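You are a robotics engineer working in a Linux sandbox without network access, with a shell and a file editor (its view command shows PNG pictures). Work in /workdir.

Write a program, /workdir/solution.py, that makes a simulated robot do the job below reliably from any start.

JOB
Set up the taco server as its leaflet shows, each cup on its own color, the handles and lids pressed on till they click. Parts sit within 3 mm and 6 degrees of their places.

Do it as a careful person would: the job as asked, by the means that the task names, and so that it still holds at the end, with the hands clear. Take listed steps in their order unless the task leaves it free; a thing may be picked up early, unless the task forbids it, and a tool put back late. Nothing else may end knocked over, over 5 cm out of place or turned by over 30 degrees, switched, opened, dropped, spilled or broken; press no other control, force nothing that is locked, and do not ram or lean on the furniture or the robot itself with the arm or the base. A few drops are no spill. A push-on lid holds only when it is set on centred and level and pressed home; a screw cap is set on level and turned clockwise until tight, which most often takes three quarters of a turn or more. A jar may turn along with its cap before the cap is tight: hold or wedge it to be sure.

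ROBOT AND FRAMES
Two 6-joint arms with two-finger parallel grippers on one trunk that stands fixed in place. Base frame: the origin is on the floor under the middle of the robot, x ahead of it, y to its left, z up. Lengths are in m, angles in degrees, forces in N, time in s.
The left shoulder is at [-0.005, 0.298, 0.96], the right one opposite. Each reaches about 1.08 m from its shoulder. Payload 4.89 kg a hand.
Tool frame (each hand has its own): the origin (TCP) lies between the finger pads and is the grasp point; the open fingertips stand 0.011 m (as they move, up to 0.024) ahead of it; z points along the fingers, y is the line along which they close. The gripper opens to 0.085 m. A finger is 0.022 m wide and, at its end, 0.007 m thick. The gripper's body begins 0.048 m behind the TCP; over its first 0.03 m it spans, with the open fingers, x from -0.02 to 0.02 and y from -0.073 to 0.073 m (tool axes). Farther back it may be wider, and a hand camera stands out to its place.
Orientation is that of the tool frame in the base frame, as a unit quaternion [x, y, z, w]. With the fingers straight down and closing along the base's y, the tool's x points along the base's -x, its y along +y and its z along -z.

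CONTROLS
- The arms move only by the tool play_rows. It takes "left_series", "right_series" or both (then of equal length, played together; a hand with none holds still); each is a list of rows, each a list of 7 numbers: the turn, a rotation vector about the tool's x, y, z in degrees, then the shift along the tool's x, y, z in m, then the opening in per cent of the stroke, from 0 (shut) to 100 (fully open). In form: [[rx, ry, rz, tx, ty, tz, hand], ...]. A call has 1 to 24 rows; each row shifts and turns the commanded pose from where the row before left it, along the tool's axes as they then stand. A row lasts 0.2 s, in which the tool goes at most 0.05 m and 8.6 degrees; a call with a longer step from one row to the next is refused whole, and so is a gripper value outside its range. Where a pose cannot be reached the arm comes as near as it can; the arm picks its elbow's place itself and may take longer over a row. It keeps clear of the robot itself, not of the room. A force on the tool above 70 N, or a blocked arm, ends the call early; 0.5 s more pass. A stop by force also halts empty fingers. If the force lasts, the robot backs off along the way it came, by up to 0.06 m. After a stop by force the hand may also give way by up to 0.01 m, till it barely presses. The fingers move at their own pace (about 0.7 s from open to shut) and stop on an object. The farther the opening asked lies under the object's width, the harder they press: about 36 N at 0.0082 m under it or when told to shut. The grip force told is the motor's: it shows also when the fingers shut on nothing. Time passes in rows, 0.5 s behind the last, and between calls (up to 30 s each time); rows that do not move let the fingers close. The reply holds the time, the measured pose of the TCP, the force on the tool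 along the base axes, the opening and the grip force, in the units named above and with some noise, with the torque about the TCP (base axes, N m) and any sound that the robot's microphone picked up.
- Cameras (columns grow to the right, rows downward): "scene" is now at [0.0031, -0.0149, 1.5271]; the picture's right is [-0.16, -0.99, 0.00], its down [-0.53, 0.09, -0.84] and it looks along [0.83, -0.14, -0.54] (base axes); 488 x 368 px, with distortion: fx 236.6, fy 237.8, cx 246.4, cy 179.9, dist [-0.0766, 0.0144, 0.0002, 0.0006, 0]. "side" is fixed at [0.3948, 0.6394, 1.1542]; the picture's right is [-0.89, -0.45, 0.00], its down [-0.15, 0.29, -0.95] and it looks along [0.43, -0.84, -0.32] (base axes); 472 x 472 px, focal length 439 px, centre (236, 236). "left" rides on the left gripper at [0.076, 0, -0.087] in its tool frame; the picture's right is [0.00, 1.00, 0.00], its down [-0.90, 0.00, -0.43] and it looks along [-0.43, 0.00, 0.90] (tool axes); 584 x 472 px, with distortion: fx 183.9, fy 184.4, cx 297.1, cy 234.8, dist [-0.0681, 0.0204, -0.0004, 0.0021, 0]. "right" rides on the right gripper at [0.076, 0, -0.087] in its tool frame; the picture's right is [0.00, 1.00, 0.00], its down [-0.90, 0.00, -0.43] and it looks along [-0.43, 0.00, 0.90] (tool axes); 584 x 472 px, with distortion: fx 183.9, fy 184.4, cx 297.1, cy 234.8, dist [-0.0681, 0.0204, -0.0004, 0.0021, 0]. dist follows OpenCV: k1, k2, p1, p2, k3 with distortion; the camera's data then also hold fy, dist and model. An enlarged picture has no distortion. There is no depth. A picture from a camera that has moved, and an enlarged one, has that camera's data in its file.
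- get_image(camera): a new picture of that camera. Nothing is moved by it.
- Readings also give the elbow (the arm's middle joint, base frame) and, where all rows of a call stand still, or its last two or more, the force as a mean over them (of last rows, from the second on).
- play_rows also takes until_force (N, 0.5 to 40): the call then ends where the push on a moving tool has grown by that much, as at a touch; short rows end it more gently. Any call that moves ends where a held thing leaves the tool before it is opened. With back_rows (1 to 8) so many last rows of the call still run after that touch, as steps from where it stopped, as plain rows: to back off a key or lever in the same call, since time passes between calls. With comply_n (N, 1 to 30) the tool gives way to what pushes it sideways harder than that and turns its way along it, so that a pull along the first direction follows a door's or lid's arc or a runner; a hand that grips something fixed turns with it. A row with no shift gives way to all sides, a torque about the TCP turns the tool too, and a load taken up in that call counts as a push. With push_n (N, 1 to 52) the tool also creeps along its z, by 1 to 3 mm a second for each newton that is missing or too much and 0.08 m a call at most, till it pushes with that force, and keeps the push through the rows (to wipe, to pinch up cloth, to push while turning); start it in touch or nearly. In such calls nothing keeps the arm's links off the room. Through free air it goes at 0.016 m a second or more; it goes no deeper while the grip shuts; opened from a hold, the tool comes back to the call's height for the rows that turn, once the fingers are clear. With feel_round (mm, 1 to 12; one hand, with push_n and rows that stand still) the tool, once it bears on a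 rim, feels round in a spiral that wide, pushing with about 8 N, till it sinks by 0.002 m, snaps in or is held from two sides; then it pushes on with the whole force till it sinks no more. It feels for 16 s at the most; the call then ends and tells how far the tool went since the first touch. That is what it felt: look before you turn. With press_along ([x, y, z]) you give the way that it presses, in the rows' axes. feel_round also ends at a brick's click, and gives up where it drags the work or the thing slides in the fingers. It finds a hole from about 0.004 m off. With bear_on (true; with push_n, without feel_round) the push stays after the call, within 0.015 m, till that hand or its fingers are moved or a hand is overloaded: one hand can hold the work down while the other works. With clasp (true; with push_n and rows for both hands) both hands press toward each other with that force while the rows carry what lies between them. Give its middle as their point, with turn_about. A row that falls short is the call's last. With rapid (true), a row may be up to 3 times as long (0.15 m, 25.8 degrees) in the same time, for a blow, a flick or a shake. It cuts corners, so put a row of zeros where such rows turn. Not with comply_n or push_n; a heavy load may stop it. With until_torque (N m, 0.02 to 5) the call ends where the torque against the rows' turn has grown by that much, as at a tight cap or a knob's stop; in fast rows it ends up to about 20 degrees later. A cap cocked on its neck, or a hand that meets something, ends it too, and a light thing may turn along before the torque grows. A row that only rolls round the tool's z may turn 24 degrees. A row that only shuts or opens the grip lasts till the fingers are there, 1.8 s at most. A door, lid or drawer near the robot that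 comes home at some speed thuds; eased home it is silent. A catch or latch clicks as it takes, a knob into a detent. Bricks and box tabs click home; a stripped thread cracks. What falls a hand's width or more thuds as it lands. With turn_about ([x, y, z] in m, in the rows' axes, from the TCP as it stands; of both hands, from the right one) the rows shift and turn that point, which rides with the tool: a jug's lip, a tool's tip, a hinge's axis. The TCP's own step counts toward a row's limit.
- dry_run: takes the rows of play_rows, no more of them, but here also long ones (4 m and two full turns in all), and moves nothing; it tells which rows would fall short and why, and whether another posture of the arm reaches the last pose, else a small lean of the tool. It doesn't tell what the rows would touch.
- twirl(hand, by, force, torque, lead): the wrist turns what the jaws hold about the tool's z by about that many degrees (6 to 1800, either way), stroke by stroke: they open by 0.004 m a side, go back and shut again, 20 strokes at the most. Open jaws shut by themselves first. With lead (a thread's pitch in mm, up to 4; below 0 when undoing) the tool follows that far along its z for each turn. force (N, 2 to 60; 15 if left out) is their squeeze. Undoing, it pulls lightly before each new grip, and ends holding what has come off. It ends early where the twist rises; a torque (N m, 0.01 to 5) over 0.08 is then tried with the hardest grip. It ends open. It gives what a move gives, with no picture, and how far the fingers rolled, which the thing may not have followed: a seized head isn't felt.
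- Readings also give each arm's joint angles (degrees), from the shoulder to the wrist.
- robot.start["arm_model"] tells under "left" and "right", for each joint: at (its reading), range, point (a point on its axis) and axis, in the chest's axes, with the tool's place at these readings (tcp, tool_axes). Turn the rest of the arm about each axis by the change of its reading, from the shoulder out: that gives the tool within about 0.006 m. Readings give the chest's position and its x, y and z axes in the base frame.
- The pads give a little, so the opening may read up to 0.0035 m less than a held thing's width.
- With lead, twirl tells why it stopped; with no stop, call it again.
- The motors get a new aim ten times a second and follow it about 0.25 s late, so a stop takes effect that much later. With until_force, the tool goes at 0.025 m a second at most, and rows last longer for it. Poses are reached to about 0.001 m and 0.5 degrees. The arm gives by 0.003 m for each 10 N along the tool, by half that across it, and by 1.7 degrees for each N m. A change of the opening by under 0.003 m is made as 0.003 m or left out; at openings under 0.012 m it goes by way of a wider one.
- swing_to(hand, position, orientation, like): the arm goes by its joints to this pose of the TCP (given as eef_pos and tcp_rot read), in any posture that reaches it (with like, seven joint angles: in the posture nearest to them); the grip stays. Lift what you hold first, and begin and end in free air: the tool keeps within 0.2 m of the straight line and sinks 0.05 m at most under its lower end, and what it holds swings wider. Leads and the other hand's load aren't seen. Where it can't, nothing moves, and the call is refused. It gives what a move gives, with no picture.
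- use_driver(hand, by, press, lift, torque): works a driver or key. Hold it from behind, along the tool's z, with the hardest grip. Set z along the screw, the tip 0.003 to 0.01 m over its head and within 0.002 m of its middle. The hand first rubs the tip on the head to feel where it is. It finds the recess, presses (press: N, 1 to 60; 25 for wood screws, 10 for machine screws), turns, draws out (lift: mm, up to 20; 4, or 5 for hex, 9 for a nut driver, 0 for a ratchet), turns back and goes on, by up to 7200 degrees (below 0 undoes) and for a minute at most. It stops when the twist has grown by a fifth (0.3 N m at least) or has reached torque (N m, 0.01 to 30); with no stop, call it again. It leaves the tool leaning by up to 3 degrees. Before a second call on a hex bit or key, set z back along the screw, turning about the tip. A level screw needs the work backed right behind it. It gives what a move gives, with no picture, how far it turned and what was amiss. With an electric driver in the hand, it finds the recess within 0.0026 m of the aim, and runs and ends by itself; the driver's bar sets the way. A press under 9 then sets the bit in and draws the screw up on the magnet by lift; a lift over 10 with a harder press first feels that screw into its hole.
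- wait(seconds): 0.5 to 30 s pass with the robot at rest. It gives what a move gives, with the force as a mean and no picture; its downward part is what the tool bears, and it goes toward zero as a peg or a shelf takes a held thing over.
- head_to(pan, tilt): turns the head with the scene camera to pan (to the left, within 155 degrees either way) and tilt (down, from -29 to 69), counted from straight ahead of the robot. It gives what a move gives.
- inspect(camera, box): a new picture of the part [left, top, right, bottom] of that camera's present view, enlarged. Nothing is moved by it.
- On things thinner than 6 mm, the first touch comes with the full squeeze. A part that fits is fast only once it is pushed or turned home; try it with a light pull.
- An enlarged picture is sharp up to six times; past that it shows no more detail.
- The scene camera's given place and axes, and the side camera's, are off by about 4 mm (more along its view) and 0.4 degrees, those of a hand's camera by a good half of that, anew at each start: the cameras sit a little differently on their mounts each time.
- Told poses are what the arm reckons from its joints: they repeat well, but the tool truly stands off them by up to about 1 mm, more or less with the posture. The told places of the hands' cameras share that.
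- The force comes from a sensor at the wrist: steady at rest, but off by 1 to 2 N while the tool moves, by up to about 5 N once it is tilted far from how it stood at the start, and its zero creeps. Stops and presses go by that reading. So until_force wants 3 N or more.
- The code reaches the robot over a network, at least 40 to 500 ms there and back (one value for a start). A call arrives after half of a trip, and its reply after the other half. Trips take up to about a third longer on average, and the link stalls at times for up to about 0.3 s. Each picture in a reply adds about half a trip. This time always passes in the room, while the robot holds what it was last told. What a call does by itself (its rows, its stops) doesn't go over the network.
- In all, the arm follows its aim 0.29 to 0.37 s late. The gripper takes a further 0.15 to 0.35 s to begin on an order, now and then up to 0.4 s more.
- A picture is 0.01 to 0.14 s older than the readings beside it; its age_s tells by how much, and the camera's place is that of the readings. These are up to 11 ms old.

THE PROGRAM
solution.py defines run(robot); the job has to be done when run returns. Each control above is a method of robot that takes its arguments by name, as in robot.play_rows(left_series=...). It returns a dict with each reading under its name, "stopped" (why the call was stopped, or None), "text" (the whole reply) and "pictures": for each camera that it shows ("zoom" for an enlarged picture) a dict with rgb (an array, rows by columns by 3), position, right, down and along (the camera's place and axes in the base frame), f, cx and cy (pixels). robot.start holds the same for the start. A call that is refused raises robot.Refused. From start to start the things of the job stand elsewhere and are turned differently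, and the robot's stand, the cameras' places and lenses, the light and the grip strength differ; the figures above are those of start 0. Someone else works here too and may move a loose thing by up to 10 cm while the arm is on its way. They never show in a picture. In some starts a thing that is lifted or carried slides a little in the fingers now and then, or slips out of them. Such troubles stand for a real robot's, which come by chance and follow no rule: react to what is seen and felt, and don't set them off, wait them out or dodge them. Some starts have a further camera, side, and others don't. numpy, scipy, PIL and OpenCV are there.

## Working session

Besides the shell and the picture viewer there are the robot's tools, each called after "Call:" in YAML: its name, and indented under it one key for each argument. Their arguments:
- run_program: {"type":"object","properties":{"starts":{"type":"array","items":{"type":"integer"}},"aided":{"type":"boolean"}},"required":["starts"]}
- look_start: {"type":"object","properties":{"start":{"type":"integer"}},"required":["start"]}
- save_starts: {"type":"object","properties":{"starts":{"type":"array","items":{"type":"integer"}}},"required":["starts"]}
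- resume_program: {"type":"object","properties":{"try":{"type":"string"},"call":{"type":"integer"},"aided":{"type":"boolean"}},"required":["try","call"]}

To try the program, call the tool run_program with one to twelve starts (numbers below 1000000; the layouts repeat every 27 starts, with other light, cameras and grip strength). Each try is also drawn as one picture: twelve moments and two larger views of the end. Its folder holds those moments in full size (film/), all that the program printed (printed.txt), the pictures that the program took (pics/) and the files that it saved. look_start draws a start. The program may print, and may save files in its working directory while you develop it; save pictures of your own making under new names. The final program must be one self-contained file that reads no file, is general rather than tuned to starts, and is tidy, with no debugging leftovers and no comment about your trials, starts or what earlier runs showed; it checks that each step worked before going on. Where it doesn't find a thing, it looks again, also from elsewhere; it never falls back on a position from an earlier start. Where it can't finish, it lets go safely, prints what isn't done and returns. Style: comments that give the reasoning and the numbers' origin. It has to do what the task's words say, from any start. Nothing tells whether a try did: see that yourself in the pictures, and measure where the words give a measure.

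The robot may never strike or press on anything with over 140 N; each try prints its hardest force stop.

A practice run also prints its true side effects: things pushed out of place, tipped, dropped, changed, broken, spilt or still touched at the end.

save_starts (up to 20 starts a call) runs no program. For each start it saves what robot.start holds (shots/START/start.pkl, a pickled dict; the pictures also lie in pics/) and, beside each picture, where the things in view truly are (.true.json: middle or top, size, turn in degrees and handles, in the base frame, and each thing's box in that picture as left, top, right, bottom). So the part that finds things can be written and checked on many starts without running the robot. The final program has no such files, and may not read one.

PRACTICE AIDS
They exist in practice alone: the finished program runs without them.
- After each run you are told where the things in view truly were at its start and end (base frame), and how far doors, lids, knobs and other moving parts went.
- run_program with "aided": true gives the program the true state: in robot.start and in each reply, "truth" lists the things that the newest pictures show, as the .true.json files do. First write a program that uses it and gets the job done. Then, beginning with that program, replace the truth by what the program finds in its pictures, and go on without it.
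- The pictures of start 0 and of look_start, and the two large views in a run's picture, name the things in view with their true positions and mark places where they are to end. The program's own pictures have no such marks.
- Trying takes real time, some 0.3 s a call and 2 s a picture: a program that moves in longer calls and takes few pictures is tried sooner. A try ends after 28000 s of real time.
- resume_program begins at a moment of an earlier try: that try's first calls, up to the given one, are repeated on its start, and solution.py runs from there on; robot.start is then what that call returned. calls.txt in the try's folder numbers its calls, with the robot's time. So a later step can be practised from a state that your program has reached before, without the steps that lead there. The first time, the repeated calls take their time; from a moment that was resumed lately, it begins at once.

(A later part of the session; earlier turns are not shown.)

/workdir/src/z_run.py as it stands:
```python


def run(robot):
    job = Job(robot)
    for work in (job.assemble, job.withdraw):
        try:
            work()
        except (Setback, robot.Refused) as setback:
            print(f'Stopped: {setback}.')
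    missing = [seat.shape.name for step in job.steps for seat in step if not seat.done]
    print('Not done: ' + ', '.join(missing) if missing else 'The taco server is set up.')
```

View /workdir/pics/m.png

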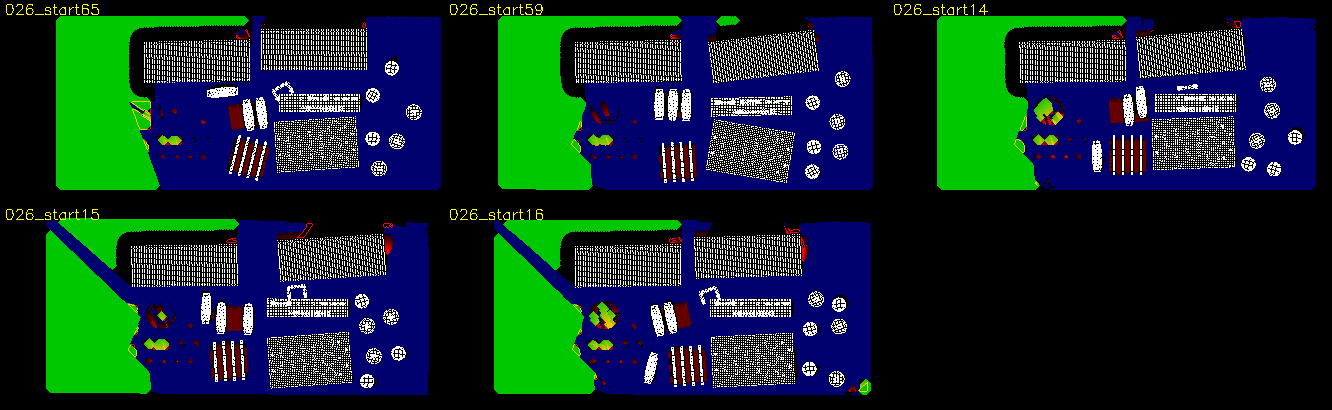

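```bash
cd /workdir && ls && wc -l src/* && cat build.py && cat dev_job.py dev_log.py dev_inject.py
```

```text
E4.pkl
build.py
cam.py
data.py
dev_close.py
dev_collect.py
dev_drop.py
dev_dry.py
dev_inject.py
dev_job.py
dev_log.py
dev_res.py
dev_shell.py
dev_survey.py
dry.py
dry.sh
dry_fail.pkl
e1.py
e50.py
e51.py
e52.py
e53.py
e54.py
e55.py
e56.py
ed.py
exlib.py
lay.py
lg.sh
lib.py
log.txt
mock.py
mont.py
o.txt
o1.txt
o2.txt
pics
rec.py
res.sh
runs
shots
show.py
slides.py
solution.py
src
start0
t1.py
t10.py
t11.py
t12.py
t13.py
t13.sh
t14.py
t15.py
t16.py
t17.py
t18.py
t19.py
t2.py
t20.py
t21.py
t22.py
t23.py
t24.py
t25.py
t25.sh
t26.py
t27.py
t28.py
t29.py
t3.py
t30.py
t31.py
t32.py
t33.py
t34.py
t35.py
t36.py
t37.py
t38.py
t39.py
t4.py
t40.py
t41.py
t42.py
t43.py
t44.py
t45.py
t46.py
t47.py
t48.py
t49.py
t5.py
t50.py
t51.py
t6.py
t7.py
t8.py
t9.py
tr.py
viz.py
zoom.py
   137 src/a_head.py
   356 src/b_shapes.py
   267 src/c_vision.py
   221 src/d_search.py
   269 src/e_arm.py
   266 src/f_room.py
   211 src/g_survey.py
   266 src/h_grips.py
    52 src/i_seats.py
   177 src/j_hand.py
   185 src/k_job.py
    11 src/z_run.py
  2418 total
import glob,sys
s=''.join(open(f).read() for f in sorted(glob.glob('/workdir/src/[a-y]_*.py')))
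open('/workdir/lib.py','w').write(s)
if sys.argv[1:]==['final']:
    s=s.rstrip()+'\n'+open('/workdir/src/z_run.py').read()
    open('/workdir/solution.py','w').write(''.join(l for l in s.splitlines(True) if not l.rstrip().endswith('# DEV')))
elif len(sys.argv)>1:
    open('/workdir/solution.py','w').write(s.rstrip()+'\n'+''.join('\n\n'+open(f).read() for f in sys.argv[1:]))
import traceback
def run(robot):
    robot=Counted(robot); record(robot)
    import builtins,re
    def pr(*a,**k):
        if 'file' in k: builtins.print(*a,**k)
        else:
            s=re.sub(r'Trying again: |the \w+ arm did not get there: |; the commanded pose is now the measured one|stopped in row \d+ \(\w+ hand\): |\bthe ','',' '.join(map(str,a)))
            builtins.print(robot.n,s,end=' | '); dump(job,'job%d.pkl'%robot.n); builtins.print('!!',*a,file=robot.log)
    globals()['print']=pr
    inst=Job.install
    def install(job,seat,*a):
        print('==',seat.shape.name,robot.n,file=robot.log); return inst(job,seat,*a)
    Job.install=install
    ch=Job.choose
    def choose(job,seat,parts):
        dump(job,'job%d.pkl'%robot.n); t=time.time(); part,tr=ch(job,seat,parts); room=job.room; g=tr.goal
        where='seat' if room.is_on_base(place_of(g)) else 'edge' if carry(inv(room.front),carry(g,part.shape.middle))[0]<.01 else 'table'
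        print('>> %s tilt %.0f at'%(part.shape.name,angle_between(part.pose[:3,2],Z)),part.middle,'%s(%s w%.0f t%.0f>%.0f c%.0f) %.0fs'%(where,tr.arm.side[0],tr.grip.width*1e3,angle_between((part.pose@tr.grip.pose)[:3,2],-Z),angle_between((g@tr.grip.pose)[:3,2],-Z),tr.cost,time.time()-t),file=robot.log)
        return part,tr
    Job.choose=choose
    job=Job(robot)
    if 'inject' in globals(): inject(job,robot)
    try:
        for work in (job.assemble, job.withdraw):
            try: work()
            except Setback as setback: pr('Stopped:',setback)
        pr([seat.shape.name for step in job.steps for seat in step if not seat.done][:1] or 'ALL DONE')
    except Exception: pr(traceback.format_exc()[-700:])
    finally: keep()
# ---- development only: record views and fits, and save the state for resuming
import pickle, io, time, sys as _sys
SHAPES={s.name:s for s in [BASE,DIVIDER,ROD,HANDLE,LID,SPOON,SHELL,BOARD,LEAFLET,*CUPS.values()]}
class Counted:
    def __init__(s,robot,n=0): s._r=robot; s.n=n; s.start=robot.start; s.Refused=robot.Refused; s.log=globals()['LOG']=open('log.txt','w')
    def __getattr__(s,name):
        def call(**k):
            s.n+=1; r=getattr(s._r,name)(**k)
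            if name=='play_rows':
                side='right' if 'right_series' in k else 'left'; rows=k[side+'_series']
                print(s.n,side[0],len(rows),'%.1f'%rows[-1][6],{a:b for a,b in k.items() if 'series' not in a} or '',r[side+'_eef_pos'],'F',r[side+'_wrist_force'],'w',r[side+'_width'],r[side+'_gripper_force'],r.get('heard') or '',r.get('stopped') or '',r.get(side+'_mean force') if 'push_n' in k else '',file=s.log,flush=True)
            if 'truth' in r and r['truth']: s.truth=r['truth']
            return r
        return call
class _P(pickle.Pickler):
    def persistent_id(s,o):
        if isinstance(o,Shape): return ('shape',o.name)
        if isinstance(o,Counted): return ('robot',0)
        if isinstance(o,type) and globals().get(o.__name__) is o: return ('class',o.__name__)
def dump(obj,name):
    with open(name,'wb') as f: _P(f).dump(obj)
def undump(name,robot=None):
    u=pickle.Unpickler(open(name,'rb'))
    u.persistent_load=lambda p: SHAPES[p[1]] if p[0]=='shape' else robot if p[0]=='robot' else globals()[p[1]]
    return u.load()
VIEWS=[]; FITS=[]; LOG=io.StringIO()
def record(robot):
    view0,fit0=Camera.view,Fit.__init__
    def view(s,points):
        v=view0(s,points); v.n=robot.n; v.cam=s.name; v.tool=s.carrier; v.rgb8=v.rgb.astype(np.uint8)
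        with open('views.pkl','ab') as f: pickle.dump(dict(n=v.n,cam=v.cam,tool=v.tool,png=cv2.imencode('.png',v.rgb8)[1],f=v.f,cx=v.centre[0]+.5,cy=v.centre[1]+.5,pose=v.pose,screens=v.screens,truth=getattr(robot,'truth',None)),f)
        return v
    def fit(s,shape,pose,views,slack,axes=None,reach=3*MM,screens=(),expected=None):
        fit0(s,shape,pose,views,slack,axes,reach,screens,expected)
        f=_sys._getframe(1)
        while f.f_code.co_name[0]=='<': f=f.f_back
        if f.f_code.co_name!='find':
            FITS.append(dict(n=robot.n,by=f.f_code.co_name+'<'+f.f_back.f_code.co_name,shape=shape.name,start=pose,pose=s.pose,score=s.score,views=[(v.n,v.pose) for v in views],slack=slack,axes=axes,reach=reach,screens=list(screens),expected=expected))
            print('   fit',shape.name,FITS[-1]['by'],'%.2f'%s.score,[len(h) for h in s.hits],(six_of(inv(pose if expected is None else expected)@s.pose)*[1e3,1e3,1e3,1,1,1]).round(1),file=robot.log,flush=True)
    Camera.view,Fit.__init__=view,fit
    np.set_printoptions(precision=3,suppress=True,linewidth=200)
def keep():
    pickle.dump(dict(views=VIEWS,fits=FITS),open('rec.pkl','wb'))
ODDS={}
def inject(job,robot):
    rng=np.random.default_rng(int(robot.start['pictures']['scene']['f']*1000)); ins,trav=Handling.insert,Room.travel; armed=[]
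    def insert(hand,seat,goal):
        if seat.setbacks==0 and rng.random()<ODDS.get(seat.shape.name,ODDS.get('',.4)): armed.append(1)
        return ins(hand,seat,goal)
    def travel(room,arm,goal):
        if not (armed and arm.held): return trav(room,arm,goal)
        armed.clear(); path=room.route(arm,goal)
        ok=[i for i,p in enumerate(path) if norm((place_of(p)-place_of(arm.aim))[:2])>.02 and not np.allclose(p,path[i-1])] or [0]
        k=int(rng.choice(ok)); P=[arm.aim,*path[:k+2]]; rows=[]
        if k>18: arm.follow(path[:k-18],0); P=P[k-18:]; k=18
        for i,(a,b) in enumerate(zip(P,P[1:])):
            s=six_of(inv(a)@b); rows.append([*map(float,s[3:]),*map(float,s[:3]),float(100*(arm.opening if i<k else min(arm.width+.008,STROKE))/STROKE)])
        job.rig.note(robot.play_rows(**{arm.side+'_series':rows})); arm.aim=P[-1]; arm.opening=arm.width
        arm.follow([],3); arm.opening=arm.width
        raise Setback('DROP '+arm.held.shape.name)
    Handling.insert,Room.travel=insert,travel
```

```bash
cd /workdir && cat src/a_head.py src/b_shapes.py
```

```text
"""Set up the taco server as its leaflet shows.

The leaflet's order is kept: four dividers into the slots, the tie rod through
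them, two handles, three cups, three lids, three spoons, three shells.

Every part is known by a wire model of its edges. Parts are found by matching
these models to enlarged pictures and measured by fitting them to the edges:
once before the grasp, once in the hand over their place, and once after the
release. Grasps and routes are chosen against a model of the arms and of all
that was seen on the table. Lengths are in metres and angles in degrees, but the
parts' drawings are in millimetres. A pose is a 4 x 4 matrix.
"""
import itertools
from collections import namedtuple
from functools import cached_property

import cv2
import numpy as np
from scipy import ndimage
from scipy.optimize import least_squares
from scipy.spatial.transform import Rotation

MM = 0.001


class Setback(Exception):
    """A step did not work out; it may be tried again."""


class Lost(Setback):
    """Something is not where it was thought to be: the table has to be looked over again."""


# --------------------------------------------------------------------------
# Poses
# --------------------------------------------------------------------------

X, Y, Z = np.eye(3)
# The tool with its fingers down and its camera on the robot's side.
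DOWN = np.diag([-1.0, 1.0, -1.0, 1.0])
inv = np.linalg.inv


def norm(v):
    return np.linalg.norm(v, axis=-1)


def unit(v):
    v = np.asarray(v, float)
    return v / np.maximum(norm(v), 1e-12)[..., None]


def dot(a, b):
    return np.einsum('...i,...i->...', a, b)


def shift(v):
    """The pose (or poses) of a shift by v."""
    v = np.asarray(v, float)
    pose = np.tile(np.eye(4), v.shape[:-1] + (1, 1))
    pose[..., :3, 3] = v
    return pose


def turn(axis, degrees=1.0):
    """The pose (or poses) of a turn by the rotation vector axis * degrees."""
    vector = np.asarray(degrees, float)[..., None] * axis
    pose = shift(np.zeros_like(vector))
    matrix = Rotation.from_rotvec(vector.reshape(-1, 3), degrees=True).as_matrix()
    pose[..., :3, :3] = matrix.reshape(vector.shape + (3,))
    return pose


def motion(six):
    """A shift and a rotation vector as one pose."""
    return shift(six[..., :3]) @ turn(six[..., 3:])


def six_of(pose):
    """The inverse of motion."""
    return np.r_[pose[:3, 3], Rotation.from_matrix(pose[:3, :3]).as_rotvec(degrees=True)]


def frame(origin, x, y, z):
    pose = shift(origin)
    pose[:3, :3] = np.column_stack([x, y, z])
    return pose


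def place_of(pose):
    return pose[..., :3, 3]


def moved_to(pose, place):
    """The same orientation at another place."""
    return shift(place - place_of(pose)) @ pose


def carry(pose, points):
    """Points given in the pose's frame, in the frame that the pose is given in."""
    points = np.asarray(points, float)
    origin = place_of(pose) if points.ndim == 1 else pose[..., None, :3, 3]
    return swing(pose, points) + origin


def swing(pose, vectors):
    return vectors @ np.swapaxes(pose[..., :3, :3], -1, -2)


def heading(v):
    return np.degrees(np.arctan2(v[..., 1], v[..., 0]))


def angle_between(a, b):
    return np.degrees(np.arccos(np.clip(dot(unit(a), unit(b)), -1, 1)))


def turn_onto(a, b):
    """The least turn that takes direction a to direction b."""
    return turn(unit(np.cross(a, b)), angle_between(a, b))


def lattice(*axes):
    """Every combination of the values given for each axis, one a row."""
    return np.stack(np.meshgrid(*axes, indexing='ij'), -1).reshape(-1, len(axes)).astype(float)


def corners_of(boxes):
    return np.vstack([lattice(*box.T) for box in boxes])


def span(reach, step):
    """Steps from -reach to reach, with zero among them."""
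    count = int(reach / step + 1e-6)
    return np.arange(-count, count + 1) * step


# --------------------------------------------------------------------------
# The kit, in millimetres, as measured on the parts
# --------------------------------------------------------------------------

# The base's frame lies in the middle of its top: x runs toward the cups' end,
# y toward the green well.
BASE_HALF = (162, 100)
BASE_THICK = 20
SLOTS_X = (-112, -68, -24, 20)
WELL_X, WELL_DEPTH = 76, 9
WELLS_Y = {'white': -64, 'red': 0, 'green': 64}
SPOON_X, SPOON_DEPTH = 120, 15
HANDLE_X, HANDLE_LEG, HANDLE_BAR, HANDLE_PIN = 148, 32, 34, 12
ROD_Y, ROD_Z = 69, 26
ROD_SHAFT, ROD_KNOB = 146, 16
CUP_HEIGHT = 38
LID_SKIRT, LID_TOP, LID_KNOB_TOP = 6, 8, 21
SHELL_HEIGHT = 55
# The board that the rod, the handles and the spoons come on, from the middle of its top.
BOARD_THICK = 18
BOARD_ROD, BOARD_HANDLES, BOARD_SPOONS, BOARD_ROW = (75, -22, 8), (-105, -5), (70, 105, 140), 18


class Shape:
    """The wire model of a part.

    Each edge sample has a centre, a tangent and a radius: it stands for one side
    of a tube's outline, or, with radius 0, for a sharp edge. A sharp edge shows
    if one of its two faces does, or, if it is 'faint', only against the
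    background. 'darker' tells on which side of it the picture is darker, if any.
    """

    def __init__(self, name, round_about=None):
        self.name = name
        self.round_about = round_about  # the index of its axis, if it is round
        self.samples = []
        self.patches = {}  # colour: points that have it; a search starts from the very first
        self.upturned = {}  # colour: what it looks like when the part lies upside down
        self.solids = []   # (low corner, high corner) of boxes that fill the part
        self.rests = []    # the poses in which it is laid out over the table top; bare table last
        self.tumbles = []  # further poses in which it may come to rest after a fall
        self.alike = [np.eye(4)]  # turns that leave the part as it is
        self.twins = [np.eye(4)]  # turns that only a close look tells apart
        self.elbow_room = 6 * MM  # a second sighting within this is the same part
        self.squeeze = 10 * MM    # how far under its width the jaws are sent: the full force
        self.brittle = False
        self.give = 0.0           # how far it rocks aside, without harm, in its place
        if round_about is not None:
            self.alike = turn(np.eye(3)[round_about], np.arange(0, 360, 15))

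    def edge(self, path, radius=0.0, faces=(0, 0), faint=False, darker=0):
        path = np.asarray(path, float)
        middle = (path[1:] + path[:-1]) / 2
        faces = [np.broadcast_to(face, middle.shape) for face in faces]
        traits = np.broadcast_to([radius * MM, faint, darker], middle.shape)
        self.samples.append(np.hstack([middle * MM, unit(np.diff(path, axis=0)), *faces, traits]))

    def tube(self, path, radius, dark=False):
        for side in (1, -1):
            self.edge(path, side * radius, darker=-side * dark)

    def ring(self, centre, radius, count, axis=Z, hole=False, taper=0.0, **traits):
        """The rim of a round face that looks along axis, or of a hole in such a face."""
        path = circle(centre, radius, count, axis)
        outward = unit(path[1:] + path[:-1] - 2 * np.asarray(centre))
        self.edge(path, faces=(axis, axis if hole else outward + taper * axis), **traits)

    def polygon(self, corners, counts, **traits):
        for start, end, count in zip(corners, corners[1:] + corners[:1], counts):
            self.edge(line(start, end, count), **traits)

    def block(self, low, high, counts):
        """The twelve edges of a box, with so many samples along each axis."""
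        for along in range(3):
            a, b = (along + 1) % 3, (along + 2) % 3
            for side_a, side_b in itertools.product((-1, 1), repeat=2):
                ends = np.array([low, high], float)
                ends[:, a] = (high if side_a > 0 else low)[a]
                ends[:, b] = (high if side_b > 0 else low)[b]
                self.edge(line(*ends, counts[along]),
                          faces=(side_a * np.eye(3)[a], side_b * np.eye(3)[b]))

    def patch(self, colour, points):
        self.patches[colour] = np.vstack([*self.patches.get(colour, ()), np.multiply(points, MM)])

    def solid(self, low, high):
        self.solids.append(np.array([low, high], float) * MM)

    def rest(self, height, axis=Z, degrees=0, fallen=False):
        (self.tumbles if fallen else self.rests).append(shift(Z * height * MM) @ turn(axis, degrees))

    @cached_property
    def wire(self):
        return np.vstack(self.samples)

    @cached_property
    def body(self):
        """Points that fill the part."""
        points = [self.wire[self.wire[:, 12] == 0, :3]]
        for low, high in self.solids:
            grid = lattice(*[np.linspace(a, b, int((b - a) / (3 * MM)) + 2) for a, b in zip(low, high)])
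            if self.round_about is not None:
                grid = grid[norm(np.delete(grid, self.round_about, 1)) <= high[1]]
            points.append(grid)
        return np.vstack(points)

    @cached_property
    def bounds(self):
        corners = np.vstack(self.solids)
        return np.array([corners.min(0), corners.max(0)])

    @cached_property
    def middle(self):
        return self.bounds.mean(0)

    @cached_property
    def radius(self):
        return norm(self.wire[:, :3] - self.middle).max()


def line(start, end, count):
    return np.linspace(start, end, count + 1)


def circle(centre, radius, count, axis=Z):
    first = np.roll(np.abs(axis), 1) * radius
    return centre + swing(turn(axis, np.linspace(0, 360, count + 1)), first)


def base_shape():
    shape = Shape('base')
    low, high = (-BASE_HALF[0], -BASE_HALF[1], -BASE_THICK), (*BASE_HALF, 0)
    shape.block(low, high, (24, 16, 1))
    shape.solid(low, high)
    shape.rest(BASE_THICK)
    for x in SLOTS_X:
        corners = [(x + 3.2, -55, 0), (x + 3.2, 55, 0), (x - 3.2, 55, 0), (x - 3.2, -55, 0)]
        shape.polygon(corners, (9, 1, 9, 1), darker=1)
    for colour in ('red', 'green', 'white'):
        y = WELLS_Y[colour]
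        shape.ring((WELL_X, y, 0), 24.5, 16, hole=True)
        shape.ring((SPOON_X, y, 0), 4.3, 8, hole=True, darker=1)
        shape.patch(colour, circle((WELL_X, y, -WELL_DEPTH / 2), 13, 6)[1:])
    for x, y in lattice((-HANDLE_X, HANDLE_X), (-HANDLE_LEG, HANDLE_LEG)):
        shape.ring((x, y, 0), 4.1, 8, hole=True, darker=1)
    return shape


def divider_shape():
    """The origin lies where the plate stands on the base; the hole is at +y."""
    shape = Shape('divider')
    shape.block((-3, -78, 0), (3, 78, 42), (4, 20, 8))
    shape.solid((-3, -78, 0), (3, 78, 42))
    shape.solid((-3, -55, -10), (3, 55, 0))
    for side in (1, -1):
        shape.ring((3 * side, ROD_Y, ROD_Z), 3.8, 10, side * X, hole=True)
        shape.polygon([(2.7 * side, y, z) for y, z in ((55, 0), (55, -9.6), (-55, -9.6), (-55, 0))],
                      (2, 10, 2), faces=(side * X, side * X))
    shape.patch('wood', [(0, y, 40) for y in (0, 72, -72, 25, -25, 50, -50)])
    shape.patch('wood', [(0, y, 6) for y in (0, 70, -70)])
    shape.twins.append(turn(Z, 180))
    shape.rest(14)  # in its stand
    for degrees in (90, -90):
        shape.rest(3, Y, degrees, fallen=True)
    return shape


def rack_shape():
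    """The base with its dividers, which still show when other parts hide most of it."""
    shape = base_shape()
    for x in SLOTS_X:
        shape.block((x - 3, -78, -3), (x + 3, 78, 42), (1, 10, 4))
    shape.samples = [rows[(rows[:, 2] > 0) | (i < len(BASE.samples))]
                     for i, rows in enumerate(shape.samples)]
    return shape


def rod_shape():
    """The origin lies where the shaft leaves the knob; the tip points along -x."""
    shape = Shape('tie rod', round_about=0)
    shape.tube(line((3 - ROD_SHAFT, 0, 0), (-6, 0, 0), 22), 3)
    shape.tube(line((1, 0, 0), (ROD_KNOB - 1, 0, 0), 6), 8, dark=True)
    shape.ring((ROD_KNOB, 0, 0), 7.7, 20, X, faint=True)
    shape.ring((0, 0, 0), 7.9, 20, -X, faint=True)
    shape.ring((-ROD_SHAFT, 0, 0), 1, 6, -X, faint=True, taper=0.7)
    shape.solid((-ROD_SHAFT, -3, -3), (0, 3, 3))
    shape.solid((0, -8, -8), (ROD_KNOB, 8, 8))
    shape.patch('black', [(9, 0, 0), (9, 4, 0), (9, -4, 0), (13, 0, 0), (5, 0, 0)])
    shape.patch('steel', line((-20, 0, 0), (-140, 0, 0), 6))
    shape.rest(BOARD_THICK + BOARD_ROD[2])
    shape.rest(8, -Y, 2)
    return shape


def handle_shape():
    """The origin lies between the collars' undersides; the bar runs along y."""
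    shape = Shape('handle')
    shape.alike.append(turn(Z, 180))
    shape.tube(line((0, -20, HANDLE_BAR), (0, 20, HANDLE_BAR), 8), 4.9)
    shape.solid((-5, -32, 29), (5, 32, 39))
    shape.patch('black', (0, 0, HANDLE_BAR))
    bend = np.radians(np.linspace(0, 90, 5))
    for side in (1, -1):
        y = side * HANDLE_LEG
        shape.tube(line((0, y, 6), (0, y, 22), 4), 4.9)
        shape.tube(np.c_[0 * bend, side * (20 + 12 * np.cos(bend)), 22 + 12 * np.sin(bend)], 4.9)
        shape.tube(line((0, y, -10), (0, y, -2), 2), 3.8)
        shape.ring((0, y, 0), 7.5, 12, -Z, faint=True)
        shape.solid((-5, y - 5, 3), (5, y + 5, 32))
        shape.solid((-7, y - 7, 0), (7, y + 7, 3))
        shape.solid((-4, y - 4, -HANDLE_PIN), (4, y + 4, 0))
        shape.patch('black', [(0, y, 4), (0, y, 18), (0, side * 28, 30), (0, side * 15, HANDLE_BAR)])
    shape.patch('not black', [(0, 0, 12), (0, 0, 50), (0, 48, 20), (0, -48, 20)])
    shape.rest(BOARD_THICK)
    shape.rest(HANDLE_PIN)
    shape.rest(7.5, Y, 94.4)
    return shape


def cup_shape(colour):
    shape = Shape(colour + ' cup', round_about=2)
    shape.ring((0, 0, CUP_HEIGHT), 27, 36)
    shape.ring((0, 0, CUP_HEIGHT), 24, 18, hole=True)
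    shape.ring((0, 0, 1), 23.6, 28, -Z, taper=0.2)
    shape.tube(line((0, 0, 28), (0, 0, 37), 2), 27)
    shape.solid((-24, -24, 0), (24, 24, CUP_HEIGHT))
    shape.body = np.vstack([shape.body, *[circle(z * Z, min(23.6 + z / 8, 27), 90) * MM
                                          for z in range(0, CUP_HEIGHT, 2)]])
    shape.patch(colour, [(0, 0, 35), *circle((0, 0, 36), 19, 8)[1:]])
    shape.squeeze = 4.5 * MM
    shape.rest(0)
    shape.rest(23.4, Y, 83, fallen=True)
    shape.rest(CUP_HEIGHT, Y, 180, fallen=True)
    return shape


def lid_shape():
    """The lid is clear: both sides of its skirt show."""
    shape = Shape('lid', round_about=2)
    shape.ring((0, 0, 7.5), 30, 32, faint=True)
    for radius in (30, 28.5):
        shape.ring((0, 0, 0), radius, 20, -Z, faint=True)
    shape.ring((0, 0, LID_KNOB_TOP), 8, 20, faint=True, darker=1, taper=0.3)
    shape.ring((0, 0, LID_TOP), 8.1, 20, -Z, faint=True, darker=-1)
    shape.tube(line((0, 0, 10), (0, 0, 19), 3), 8.6, dark=True)
    shape.solid((-26, -26, 0), (26, 26, LID_TOP))
    shape.solid((-8, -8, LID_TOP), (8, 8, LID_KNOB_TOP))
    shape.body = np.vstack([shape.body, *[circle(z * Z, 30, 90) * MM for z in range(0, LID_TOP, 2)]])
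    shape.patch('black', [(0, 0, 16), *circle((0, 0, 16), 5, 4)[1:]])
    shape.patch('not black', circle((0, 0, LID_TOP), 24, 5)[1:])
    shape.rest(0)
    shape.rest(LID_KNOB_TOP, Y, 180, fallen=True)
    shape.rest(22.2, Y, 149.5, fallen=True)  # on its knob and its rim
    shape.rest(26, Y, 60, fallen=True)       # leaning; left alone like that, it falls right way up
    shape.upturned = {'black': 'grey'}
    return shape


def spoon_shape():
    """The origin lies at the stem's end; the bowl is hollow toward -y."""
    shape = Shape('spoon')
    shape.tube(line((0, 0, 2), (0, 0, 14), 2), 4)
    shape.tube(line((0, 0, 16), (0, 0, 60), 12), 4)
    shape.ring((0, 0, 0.5), 3.7, 6, -Z, faint=True)
    around = np.radians(np.linspace(-60, 240, 25))
    shape.edge(np.c_[11 * np.cos(around), 0 * around - 2, 78 + 15.4 * np.sin(around)])
    shape.solid((-4, -4, 0), (4, 4, 64))
    shape.solid((-11, -2.2, 64), (11, 2.2, 93))
    x, _, z = shape.body.T / MM
    shape.body = shape.body[(np.abs(x) < 4.1) | (np.hypot(x / 11, (z - 78) / 15.4) < 1)]
    shape.patch('wood', [(0, 0, 78), (7, 0, 78), (-7, 0, 78), (0, 0, 88), (0, 0, 55), (0, 0, 30)])
    shape.twins.append(turn(Z, 180))
    shape.rest(BOARD_THICK - SPOON_DEPTH)
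    shape.rest(4, X, -90)
    shape.rest(4, X, 90, fallen=True)
    return shape


def shell_rim(angles, inset=0):
    """A disc, folded round a radius of 9.3 till its walls lean out by 10.5 degrees."""
    across, along = 60 * np.sin(np.radians(angles)), 61.3 * np.cos(np.radians(angles))
    bend = np.minimum(np.abs(across) / 9.3, np.radians(79.5))
    wall, radius = np.abs(across) - 9.3 * bend, 9.3 - inset
    return np.c_[np.sign(across) * (radius * np.sin(bend) + wall * np.cos(bend)), along,
                 10 - radius * np.cos(bend) + wall * np.sin(bend)]


def shell_shape():
    """The origin lies under the middle of the fold, which runs along y."""
    shape = Shape('shell')
    shape.alike.append(turn(Z, 180))
    shape.edge(shell_rim(np.linspace(0, 360, 73)))
    for side in (1, -1):
        shape.edge(shell_rim(side * np.linspace(40, 140, 15), inset=2.2))
    shape.solid((-12, -60, 0), (12, 60, 25))
    shape.solid((-16, -45, 25), (16, 45, 44))
    shape.solid((-17, -25, 44), (17, 25, SHELL_HEIGHT))
    shape.patch('corn', [(0, 0, 25), (0, 50, 10), (0, -50, 10), (11, 0, 42), (-11, 0, 42),
                         (0, 28, 20), (0, -28, 20)])
    rim = shell_rim(np.linspace(-90, 90, 91)) * MM
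    shape.body = np.linspace(rim, rim * (1, -1, 1), 31).reshape(-1, 3)
    shape.brittle, shape.give = True, 1.2 * MM
    shape.rest(8)  # in its rack
    shape.rest(0)
    shape.rest(7.5, Y, 79.5, fallen=True)
    return shape


def board_shape():
    shape = Shape('board')
    shape.block((-160, -35, -BOARD_THICK), (160, 35, 0), (24, 10, 1))
    shape.solid((-160, -35, -BOARD_THICK), (160, 35, 0))
    for x in (-45, 45):
        shape.solid((x - 6, -29, 0), (x + 6, -15, 8.5))  # the rod's rests
    for x, leg in lattice(BOARD_HANDLES, (-HANDLE_LEG, HANDLE_LEG)):
        shape.ring((x + leg, BOARD_ROW, 0), 4.3, 10, hole=True, darker=1)
    for x in BOARD_SPOONS:
        shape.ring((x, BOARD_ROW, 0), 4.3, 10, hole=True, darker=1)
    shape.patch('wood', [(x, -5, 0) for x in (0, -150, 150, -100, 100, -50, 50)])
    shape.twins.append(turn(Z, 180))
    shape.rest(BOARD_THICK)
    return shape


def leaflet_shape():
    """An A3 sheet that leans back. It is only there to be kept clear of."""
    shape = Shape('leaflet')
    shape.polygon([(0, -210, 0), (0, 210, 0), (0, 210, 297), (0, -210, 297)], (28, 20, 28, 20),
                  faces=(-X, -X))
    shape.solid((-5, -210, 0), (10, 210, 297))
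    shape.patch('not table', lattice([0], (0, -195, 195), (15, 70, 150)))
    shape.patch('table', lattice([-15], (-230, 230), (0, 50)))
    shape.rest(0, Y, 30)
    shape.elbow_room = 0.1 * X
    return shape


def edge_shape():
    """A stretch of the table's front edge; x runs into the table."""
    shape = Shape('edge of the table')
    shape.edge(line((0, -300, 0), (0, 300, 0), 60))
    shape.solid((0, -300, -2), (2, 300, 0))
    return shape


BASE, DIVIDER, ROD, HANDLE = base_shape(), divider_shape(), rod_shape(), handle_shape()
LID, SPOON, SHELL = lid_shape(), spoon_shape(), shell_shape()
RACK, BOARD, LEAFLET, EDGE = rack_shape(), board_shape(), leaflet_shape(), edge_shape()
CUPS = {colour: cup_shape(colour) for colour in WELLS_Y}
ON_THE_BOARD = {
    ROD: shift(np.array([BOARD_ROD]) * MM),
    HANDLE: shift(lattice(BOARD_HANDLES, [BOARD_ROW], [0]) * MM) @ turn(Z, 90),
    SPOON: shift(lattice(BOARD_SPOONS, [BOARD_ROW], [-SPOON_DEPTH]) * MM),
}
```

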